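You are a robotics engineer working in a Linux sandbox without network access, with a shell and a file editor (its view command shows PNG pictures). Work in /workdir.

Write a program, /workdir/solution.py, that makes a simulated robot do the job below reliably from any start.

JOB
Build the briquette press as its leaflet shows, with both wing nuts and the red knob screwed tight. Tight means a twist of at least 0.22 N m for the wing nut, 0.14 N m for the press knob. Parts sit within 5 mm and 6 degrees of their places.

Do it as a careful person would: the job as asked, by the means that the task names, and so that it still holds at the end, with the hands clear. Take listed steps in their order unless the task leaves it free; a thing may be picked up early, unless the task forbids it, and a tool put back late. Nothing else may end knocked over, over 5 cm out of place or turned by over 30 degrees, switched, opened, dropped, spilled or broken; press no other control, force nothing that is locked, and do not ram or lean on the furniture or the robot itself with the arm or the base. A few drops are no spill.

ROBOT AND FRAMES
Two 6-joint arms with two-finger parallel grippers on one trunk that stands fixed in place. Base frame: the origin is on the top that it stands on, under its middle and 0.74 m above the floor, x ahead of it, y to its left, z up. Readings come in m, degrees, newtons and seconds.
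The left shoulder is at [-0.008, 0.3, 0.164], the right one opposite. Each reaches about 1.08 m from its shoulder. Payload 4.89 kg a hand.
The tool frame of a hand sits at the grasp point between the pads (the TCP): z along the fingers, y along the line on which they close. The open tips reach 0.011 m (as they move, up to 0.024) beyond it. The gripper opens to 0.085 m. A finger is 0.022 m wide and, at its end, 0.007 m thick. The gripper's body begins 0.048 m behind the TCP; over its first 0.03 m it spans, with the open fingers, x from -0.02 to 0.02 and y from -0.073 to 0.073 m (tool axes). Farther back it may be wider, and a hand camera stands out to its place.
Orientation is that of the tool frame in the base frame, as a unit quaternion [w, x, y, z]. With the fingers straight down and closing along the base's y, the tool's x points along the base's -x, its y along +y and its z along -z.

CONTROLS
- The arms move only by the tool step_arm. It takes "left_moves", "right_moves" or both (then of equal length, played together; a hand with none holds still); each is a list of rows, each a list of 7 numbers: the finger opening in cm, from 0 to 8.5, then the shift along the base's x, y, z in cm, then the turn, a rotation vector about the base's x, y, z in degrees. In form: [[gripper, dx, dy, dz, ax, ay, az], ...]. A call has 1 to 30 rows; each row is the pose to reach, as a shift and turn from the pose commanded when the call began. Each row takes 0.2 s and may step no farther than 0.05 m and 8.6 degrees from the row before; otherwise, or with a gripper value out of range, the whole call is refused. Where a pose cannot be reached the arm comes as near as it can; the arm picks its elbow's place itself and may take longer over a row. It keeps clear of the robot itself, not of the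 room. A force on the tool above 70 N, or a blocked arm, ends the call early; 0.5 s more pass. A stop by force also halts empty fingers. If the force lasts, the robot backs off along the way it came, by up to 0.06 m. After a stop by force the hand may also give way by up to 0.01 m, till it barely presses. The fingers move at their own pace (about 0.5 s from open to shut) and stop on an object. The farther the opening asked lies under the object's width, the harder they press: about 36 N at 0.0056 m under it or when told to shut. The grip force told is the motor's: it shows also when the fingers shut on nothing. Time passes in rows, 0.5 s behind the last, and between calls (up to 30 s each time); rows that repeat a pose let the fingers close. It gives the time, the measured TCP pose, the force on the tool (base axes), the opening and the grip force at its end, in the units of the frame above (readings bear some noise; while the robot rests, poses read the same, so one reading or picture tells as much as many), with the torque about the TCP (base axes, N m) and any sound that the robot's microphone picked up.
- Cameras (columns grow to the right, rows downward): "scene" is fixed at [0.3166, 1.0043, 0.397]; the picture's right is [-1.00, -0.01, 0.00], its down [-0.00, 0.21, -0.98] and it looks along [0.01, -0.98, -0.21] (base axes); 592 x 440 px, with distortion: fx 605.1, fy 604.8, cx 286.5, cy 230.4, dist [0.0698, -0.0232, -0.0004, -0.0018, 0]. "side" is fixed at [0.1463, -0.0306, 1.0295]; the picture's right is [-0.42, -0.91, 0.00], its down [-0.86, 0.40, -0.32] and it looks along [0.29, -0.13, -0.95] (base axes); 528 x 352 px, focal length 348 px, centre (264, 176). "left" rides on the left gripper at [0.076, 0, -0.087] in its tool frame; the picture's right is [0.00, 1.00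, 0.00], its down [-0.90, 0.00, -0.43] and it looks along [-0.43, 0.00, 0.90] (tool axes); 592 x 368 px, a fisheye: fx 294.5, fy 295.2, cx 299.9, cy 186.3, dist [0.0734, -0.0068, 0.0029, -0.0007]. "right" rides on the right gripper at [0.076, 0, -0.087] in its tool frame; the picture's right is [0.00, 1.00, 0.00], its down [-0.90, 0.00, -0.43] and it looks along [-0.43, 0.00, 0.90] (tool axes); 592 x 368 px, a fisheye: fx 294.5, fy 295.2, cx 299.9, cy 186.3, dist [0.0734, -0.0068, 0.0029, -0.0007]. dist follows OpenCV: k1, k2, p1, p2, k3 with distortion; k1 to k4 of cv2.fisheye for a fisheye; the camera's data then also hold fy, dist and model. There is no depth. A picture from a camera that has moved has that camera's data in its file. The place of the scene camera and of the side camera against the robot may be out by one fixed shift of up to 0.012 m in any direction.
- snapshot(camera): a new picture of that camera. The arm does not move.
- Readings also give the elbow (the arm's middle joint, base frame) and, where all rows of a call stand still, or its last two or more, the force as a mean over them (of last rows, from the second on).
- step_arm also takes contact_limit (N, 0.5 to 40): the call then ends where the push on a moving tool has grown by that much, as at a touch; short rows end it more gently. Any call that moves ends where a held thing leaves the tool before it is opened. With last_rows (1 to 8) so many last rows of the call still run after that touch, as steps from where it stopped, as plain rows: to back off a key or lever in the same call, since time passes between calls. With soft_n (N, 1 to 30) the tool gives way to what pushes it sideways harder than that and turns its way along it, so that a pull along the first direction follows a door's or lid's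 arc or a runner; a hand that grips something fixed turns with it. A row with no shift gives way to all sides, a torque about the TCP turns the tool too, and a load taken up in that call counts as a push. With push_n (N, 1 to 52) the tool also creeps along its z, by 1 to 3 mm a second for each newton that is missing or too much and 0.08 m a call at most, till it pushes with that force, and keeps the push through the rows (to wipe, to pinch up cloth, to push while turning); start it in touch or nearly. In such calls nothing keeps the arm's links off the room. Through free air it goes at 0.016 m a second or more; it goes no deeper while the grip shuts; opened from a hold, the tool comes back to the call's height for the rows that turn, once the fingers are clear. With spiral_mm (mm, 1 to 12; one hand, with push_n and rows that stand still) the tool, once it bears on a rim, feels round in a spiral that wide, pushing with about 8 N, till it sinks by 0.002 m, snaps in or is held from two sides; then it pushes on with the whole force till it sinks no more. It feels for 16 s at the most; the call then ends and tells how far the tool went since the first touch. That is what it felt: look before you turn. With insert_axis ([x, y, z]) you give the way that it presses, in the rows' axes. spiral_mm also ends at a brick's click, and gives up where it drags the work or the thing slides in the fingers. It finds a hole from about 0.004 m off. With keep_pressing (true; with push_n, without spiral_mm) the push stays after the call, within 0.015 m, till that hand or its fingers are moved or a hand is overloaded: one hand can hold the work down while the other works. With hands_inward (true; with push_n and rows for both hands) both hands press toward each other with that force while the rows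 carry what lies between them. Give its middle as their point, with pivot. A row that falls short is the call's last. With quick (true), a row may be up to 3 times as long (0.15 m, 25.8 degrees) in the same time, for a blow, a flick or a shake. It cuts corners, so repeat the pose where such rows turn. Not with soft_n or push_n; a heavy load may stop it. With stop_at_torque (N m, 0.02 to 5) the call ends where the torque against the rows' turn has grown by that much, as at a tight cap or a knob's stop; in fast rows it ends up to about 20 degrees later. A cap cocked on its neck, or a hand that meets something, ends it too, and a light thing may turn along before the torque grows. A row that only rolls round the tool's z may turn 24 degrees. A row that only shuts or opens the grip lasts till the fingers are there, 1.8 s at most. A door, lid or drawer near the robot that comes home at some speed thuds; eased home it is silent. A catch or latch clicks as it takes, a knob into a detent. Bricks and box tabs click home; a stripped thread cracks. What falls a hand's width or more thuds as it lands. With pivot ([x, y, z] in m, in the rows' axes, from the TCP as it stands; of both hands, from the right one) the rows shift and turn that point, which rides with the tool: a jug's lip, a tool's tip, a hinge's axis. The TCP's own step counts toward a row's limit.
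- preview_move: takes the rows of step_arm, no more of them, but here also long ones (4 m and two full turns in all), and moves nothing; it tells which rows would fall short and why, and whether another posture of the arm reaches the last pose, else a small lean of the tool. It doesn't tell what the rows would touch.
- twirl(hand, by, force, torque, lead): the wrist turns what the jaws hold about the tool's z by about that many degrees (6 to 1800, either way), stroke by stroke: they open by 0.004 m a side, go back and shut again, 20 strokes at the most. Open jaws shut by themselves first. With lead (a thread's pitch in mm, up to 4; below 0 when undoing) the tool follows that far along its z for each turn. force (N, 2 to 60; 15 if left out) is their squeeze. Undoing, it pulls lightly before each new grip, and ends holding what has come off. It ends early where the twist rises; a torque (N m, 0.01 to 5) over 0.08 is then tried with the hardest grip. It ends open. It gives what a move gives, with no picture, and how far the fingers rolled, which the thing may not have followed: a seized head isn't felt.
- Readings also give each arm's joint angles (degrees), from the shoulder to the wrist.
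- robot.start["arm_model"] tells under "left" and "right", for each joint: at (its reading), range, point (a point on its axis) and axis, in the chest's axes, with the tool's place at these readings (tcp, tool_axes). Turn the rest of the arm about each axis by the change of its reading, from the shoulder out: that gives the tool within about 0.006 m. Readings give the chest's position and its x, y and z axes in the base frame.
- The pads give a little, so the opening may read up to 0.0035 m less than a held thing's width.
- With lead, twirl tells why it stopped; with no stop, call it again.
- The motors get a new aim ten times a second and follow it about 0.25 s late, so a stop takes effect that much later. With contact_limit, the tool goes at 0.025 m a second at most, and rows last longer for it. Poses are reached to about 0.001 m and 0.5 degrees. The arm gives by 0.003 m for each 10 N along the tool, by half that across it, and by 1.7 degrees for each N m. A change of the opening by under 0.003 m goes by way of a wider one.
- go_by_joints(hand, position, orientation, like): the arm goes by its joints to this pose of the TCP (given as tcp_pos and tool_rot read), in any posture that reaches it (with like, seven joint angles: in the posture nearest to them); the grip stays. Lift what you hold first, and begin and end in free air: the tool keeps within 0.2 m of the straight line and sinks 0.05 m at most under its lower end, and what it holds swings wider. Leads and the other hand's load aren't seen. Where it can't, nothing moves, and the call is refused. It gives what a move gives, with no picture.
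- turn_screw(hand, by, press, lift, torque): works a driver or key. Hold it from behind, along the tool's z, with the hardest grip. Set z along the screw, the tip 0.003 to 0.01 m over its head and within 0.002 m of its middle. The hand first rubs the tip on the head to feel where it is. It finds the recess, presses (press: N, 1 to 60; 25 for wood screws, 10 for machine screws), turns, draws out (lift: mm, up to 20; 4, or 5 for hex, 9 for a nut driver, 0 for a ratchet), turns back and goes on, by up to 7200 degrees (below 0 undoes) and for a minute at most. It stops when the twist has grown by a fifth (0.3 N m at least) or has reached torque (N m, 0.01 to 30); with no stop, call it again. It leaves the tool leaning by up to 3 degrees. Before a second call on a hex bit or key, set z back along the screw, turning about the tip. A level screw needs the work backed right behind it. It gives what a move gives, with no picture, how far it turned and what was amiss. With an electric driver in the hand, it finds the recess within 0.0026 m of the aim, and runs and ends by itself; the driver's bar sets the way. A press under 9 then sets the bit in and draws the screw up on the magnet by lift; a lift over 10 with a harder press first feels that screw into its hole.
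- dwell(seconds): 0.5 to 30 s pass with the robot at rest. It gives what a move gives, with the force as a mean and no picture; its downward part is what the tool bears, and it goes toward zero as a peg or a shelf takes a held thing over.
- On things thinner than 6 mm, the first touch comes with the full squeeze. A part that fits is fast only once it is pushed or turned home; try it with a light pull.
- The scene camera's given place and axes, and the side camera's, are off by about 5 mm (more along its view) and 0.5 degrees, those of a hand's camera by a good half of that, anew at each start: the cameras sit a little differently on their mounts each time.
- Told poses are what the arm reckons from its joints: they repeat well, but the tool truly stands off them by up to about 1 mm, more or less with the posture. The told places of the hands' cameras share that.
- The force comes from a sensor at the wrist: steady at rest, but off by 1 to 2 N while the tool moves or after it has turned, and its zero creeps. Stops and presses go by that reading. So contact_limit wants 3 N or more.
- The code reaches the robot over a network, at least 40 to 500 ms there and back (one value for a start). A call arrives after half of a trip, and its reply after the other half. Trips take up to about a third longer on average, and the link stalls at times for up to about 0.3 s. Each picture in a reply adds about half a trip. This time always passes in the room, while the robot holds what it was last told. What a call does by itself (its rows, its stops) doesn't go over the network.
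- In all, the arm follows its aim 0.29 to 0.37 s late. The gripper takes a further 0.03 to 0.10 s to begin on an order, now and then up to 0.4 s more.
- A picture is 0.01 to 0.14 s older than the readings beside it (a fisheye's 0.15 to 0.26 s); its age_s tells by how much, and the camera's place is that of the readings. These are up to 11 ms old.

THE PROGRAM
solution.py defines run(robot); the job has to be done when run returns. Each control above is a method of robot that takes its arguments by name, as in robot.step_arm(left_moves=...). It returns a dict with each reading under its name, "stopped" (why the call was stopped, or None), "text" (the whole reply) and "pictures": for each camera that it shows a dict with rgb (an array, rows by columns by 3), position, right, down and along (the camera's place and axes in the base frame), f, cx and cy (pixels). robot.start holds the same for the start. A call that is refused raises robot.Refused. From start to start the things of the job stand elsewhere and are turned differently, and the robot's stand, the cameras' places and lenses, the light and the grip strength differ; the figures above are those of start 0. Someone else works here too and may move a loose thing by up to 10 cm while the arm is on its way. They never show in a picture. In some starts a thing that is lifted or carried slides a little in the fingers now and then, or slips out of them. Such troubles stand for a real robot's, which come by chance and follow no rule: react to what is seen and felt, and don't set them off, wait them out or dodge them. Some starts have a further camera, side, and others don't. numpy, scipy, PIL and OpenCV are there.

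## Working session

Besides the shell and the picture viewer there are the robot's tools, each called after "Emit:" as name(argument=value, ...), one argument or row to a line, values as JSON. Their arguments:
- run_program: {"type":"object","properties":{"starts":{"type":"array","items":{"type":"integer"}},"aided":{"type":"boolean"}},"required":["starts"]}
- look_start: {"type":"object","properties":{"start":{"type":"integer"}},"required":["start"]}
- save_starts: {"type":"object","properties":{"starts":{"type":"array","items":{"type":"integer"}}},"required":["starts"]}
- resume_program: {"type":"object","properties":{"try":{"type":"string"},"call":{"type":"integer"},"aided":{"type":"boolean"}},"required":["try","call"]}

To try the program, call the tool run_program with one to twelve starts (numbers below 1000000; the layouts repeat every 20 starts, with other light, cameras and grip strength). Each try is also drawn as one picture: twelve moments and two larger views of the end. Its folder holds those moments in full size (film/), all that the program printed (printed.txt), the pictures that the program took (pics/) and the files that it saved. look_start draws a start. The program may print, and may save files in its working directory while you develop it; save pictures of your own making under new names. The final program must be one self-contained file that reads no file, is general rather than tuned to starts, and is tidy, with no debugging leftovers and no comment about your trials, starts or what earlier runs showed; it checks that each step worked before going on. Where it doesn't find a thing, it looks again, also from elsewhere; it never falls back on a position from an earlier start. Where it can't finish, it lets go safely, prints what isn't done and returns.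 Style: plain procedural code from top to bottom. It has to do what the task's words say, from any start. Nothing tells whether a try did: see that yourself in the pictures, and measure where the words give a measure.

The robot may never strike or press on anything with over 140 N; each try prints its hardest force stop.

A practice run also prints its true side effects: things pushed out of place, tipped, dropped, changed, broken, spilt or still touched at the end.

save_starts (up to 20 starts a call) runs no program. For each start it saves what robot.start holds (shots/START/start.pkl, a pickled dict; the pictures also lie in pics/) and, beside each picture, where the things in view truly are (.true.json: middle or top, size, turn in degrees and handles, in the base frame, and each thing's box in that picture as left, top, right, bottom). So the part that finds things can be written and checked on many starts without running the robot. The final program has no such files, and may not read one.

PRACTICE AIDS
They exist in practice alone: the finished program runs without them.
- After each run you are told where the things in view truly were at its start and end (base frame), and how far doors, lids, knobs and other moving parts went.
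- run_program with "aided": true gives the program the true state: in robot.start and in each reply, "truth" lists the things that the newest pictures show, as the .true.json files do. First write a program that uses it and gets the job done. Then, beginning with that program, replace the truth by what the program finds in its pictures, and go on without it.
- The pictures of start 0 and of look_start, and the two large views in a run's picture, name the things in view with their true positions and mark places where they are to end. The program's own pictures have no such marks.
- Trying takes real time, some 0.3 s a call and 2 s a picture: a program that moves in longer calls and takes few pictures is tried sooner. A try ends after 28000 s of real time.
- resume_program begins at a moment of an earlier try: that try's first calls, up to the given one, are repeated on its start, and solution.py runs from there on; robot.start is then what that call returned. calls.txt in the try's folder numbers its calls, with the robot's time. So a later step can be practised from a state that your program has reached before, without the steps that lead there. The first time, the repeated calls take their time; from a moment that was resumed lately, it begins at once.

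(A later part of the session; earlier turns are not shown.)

View /workdir/v/lasts_042.png

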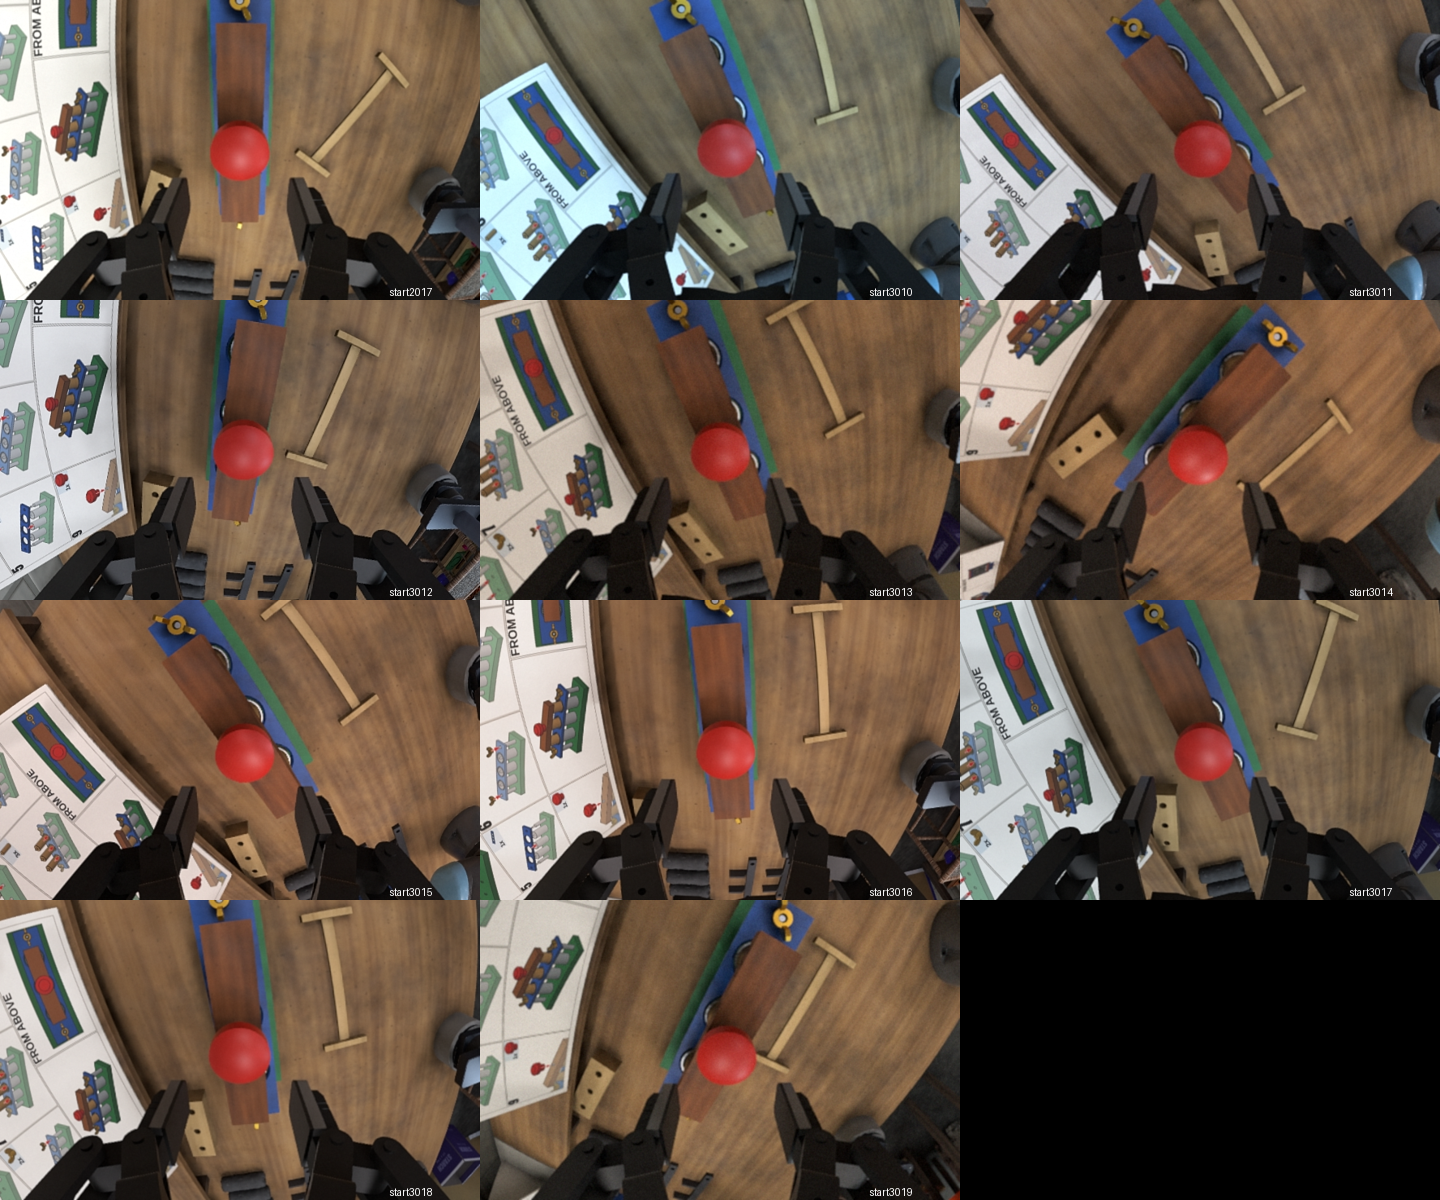

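View /workdir/v/left_nuts.png

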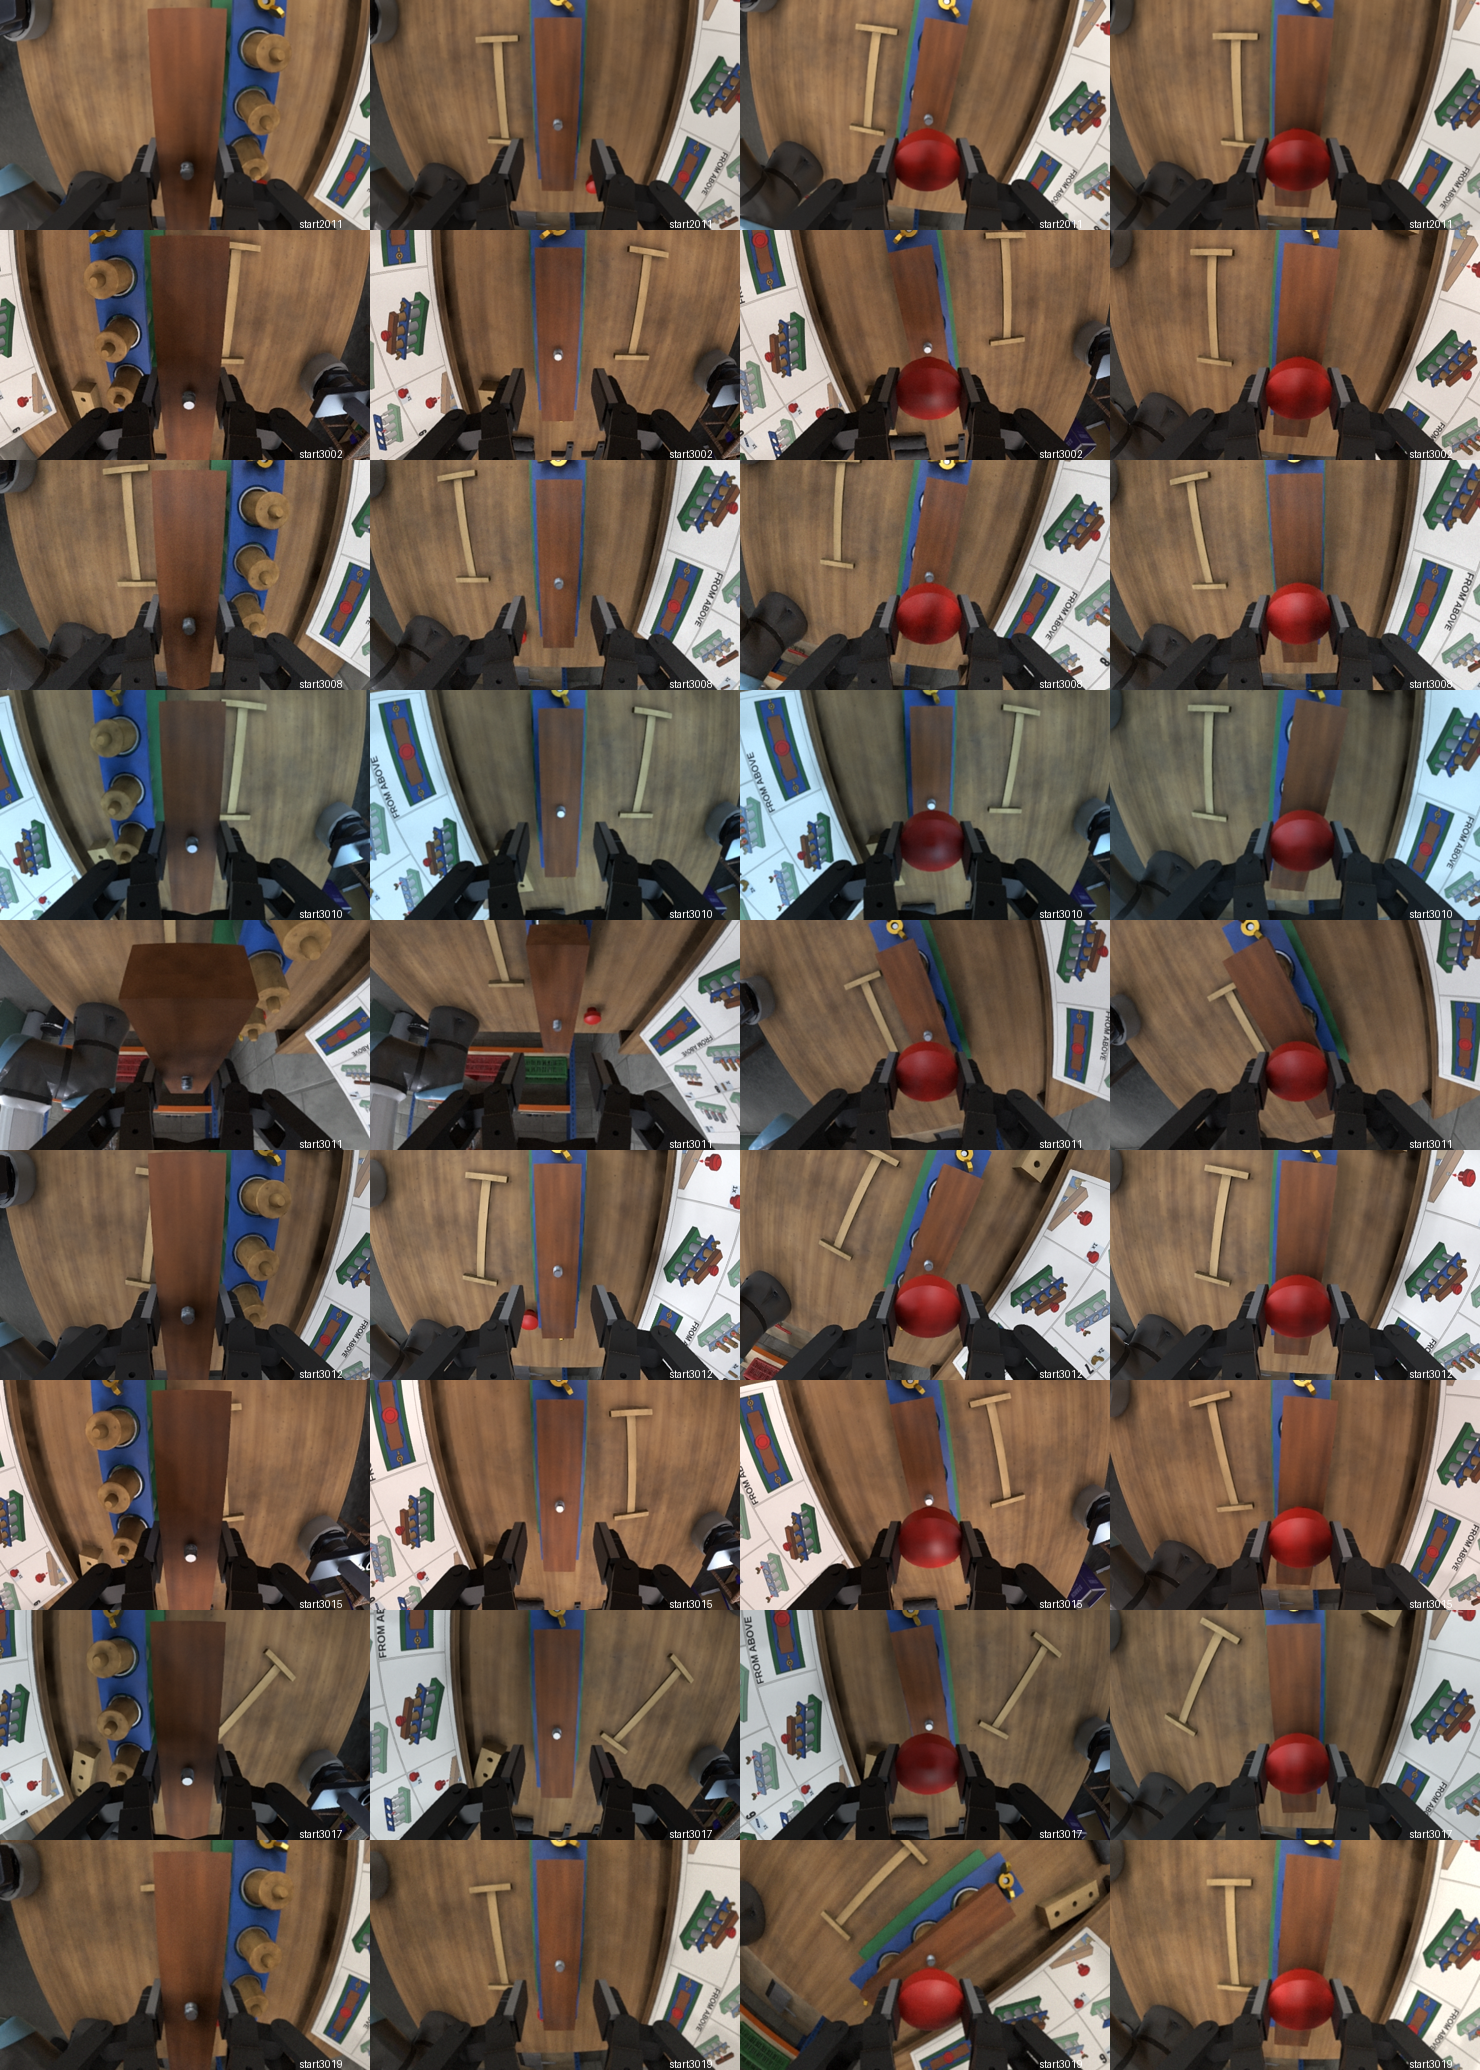

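```bash
cd /workdir && cmp solution.py runs/042_start3019/solution.py && cmp solution.py runs/041_start3000/solution.py && echo same; grep -nE "open\(|pickle|truth|imwrite|\.save|time\.|TODO|debug|trial|start [0-9]" solution.py; grep -n "print(" solution.py; cat runs/04[12]_*/printed.txt | sort | uniq -c; grep -l "left the fingers" runs/04[12]_*/printed.txt | wc -l; grep -l "Trouble" runs/04[12]_*/printed.txt | wc -l; cat runs/04[12]_*/printed.txt | grep -c "left the fingers"
```

```text
same
1850:            print(f"Trouble putting it back: {mishap}.")
1875:            print(f"Trouble with a {seat['kind']}: {mishap}.")
1908:        print(f"Stopped: {mishap}.")
1910:        print("Not fitted:", ", ".join(seat["kind"] for seat in open_seats(things)))
1912:        print("The press is built, with both wing nuts and the knob tight.")
     23 The press is built, with both wing nuts and the knob tight.
      1 Trouble with a bar: it does not show in its seat.
      4 Trouble with a bar: it left the fingers.
      1 Trouble with a bar: the fingers did not close on it.
      1 Trouble with a disc: the fingers did not close on it.
      1 Trouble with a nut: it left the fingers.
      1 Trouble with a nut: the fingers did not close on it.
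      2 Trouble with a pin: it left the fingers.
      1 Trouble with a pipe: a part is not where it was seen before.
      4 Trouble with a pipe: it left the fingers.
      1 Trouble with a pipe: the fingers did not close on it.
      2 Trouble with a plunger: it left the fingers.
7
12
13
```

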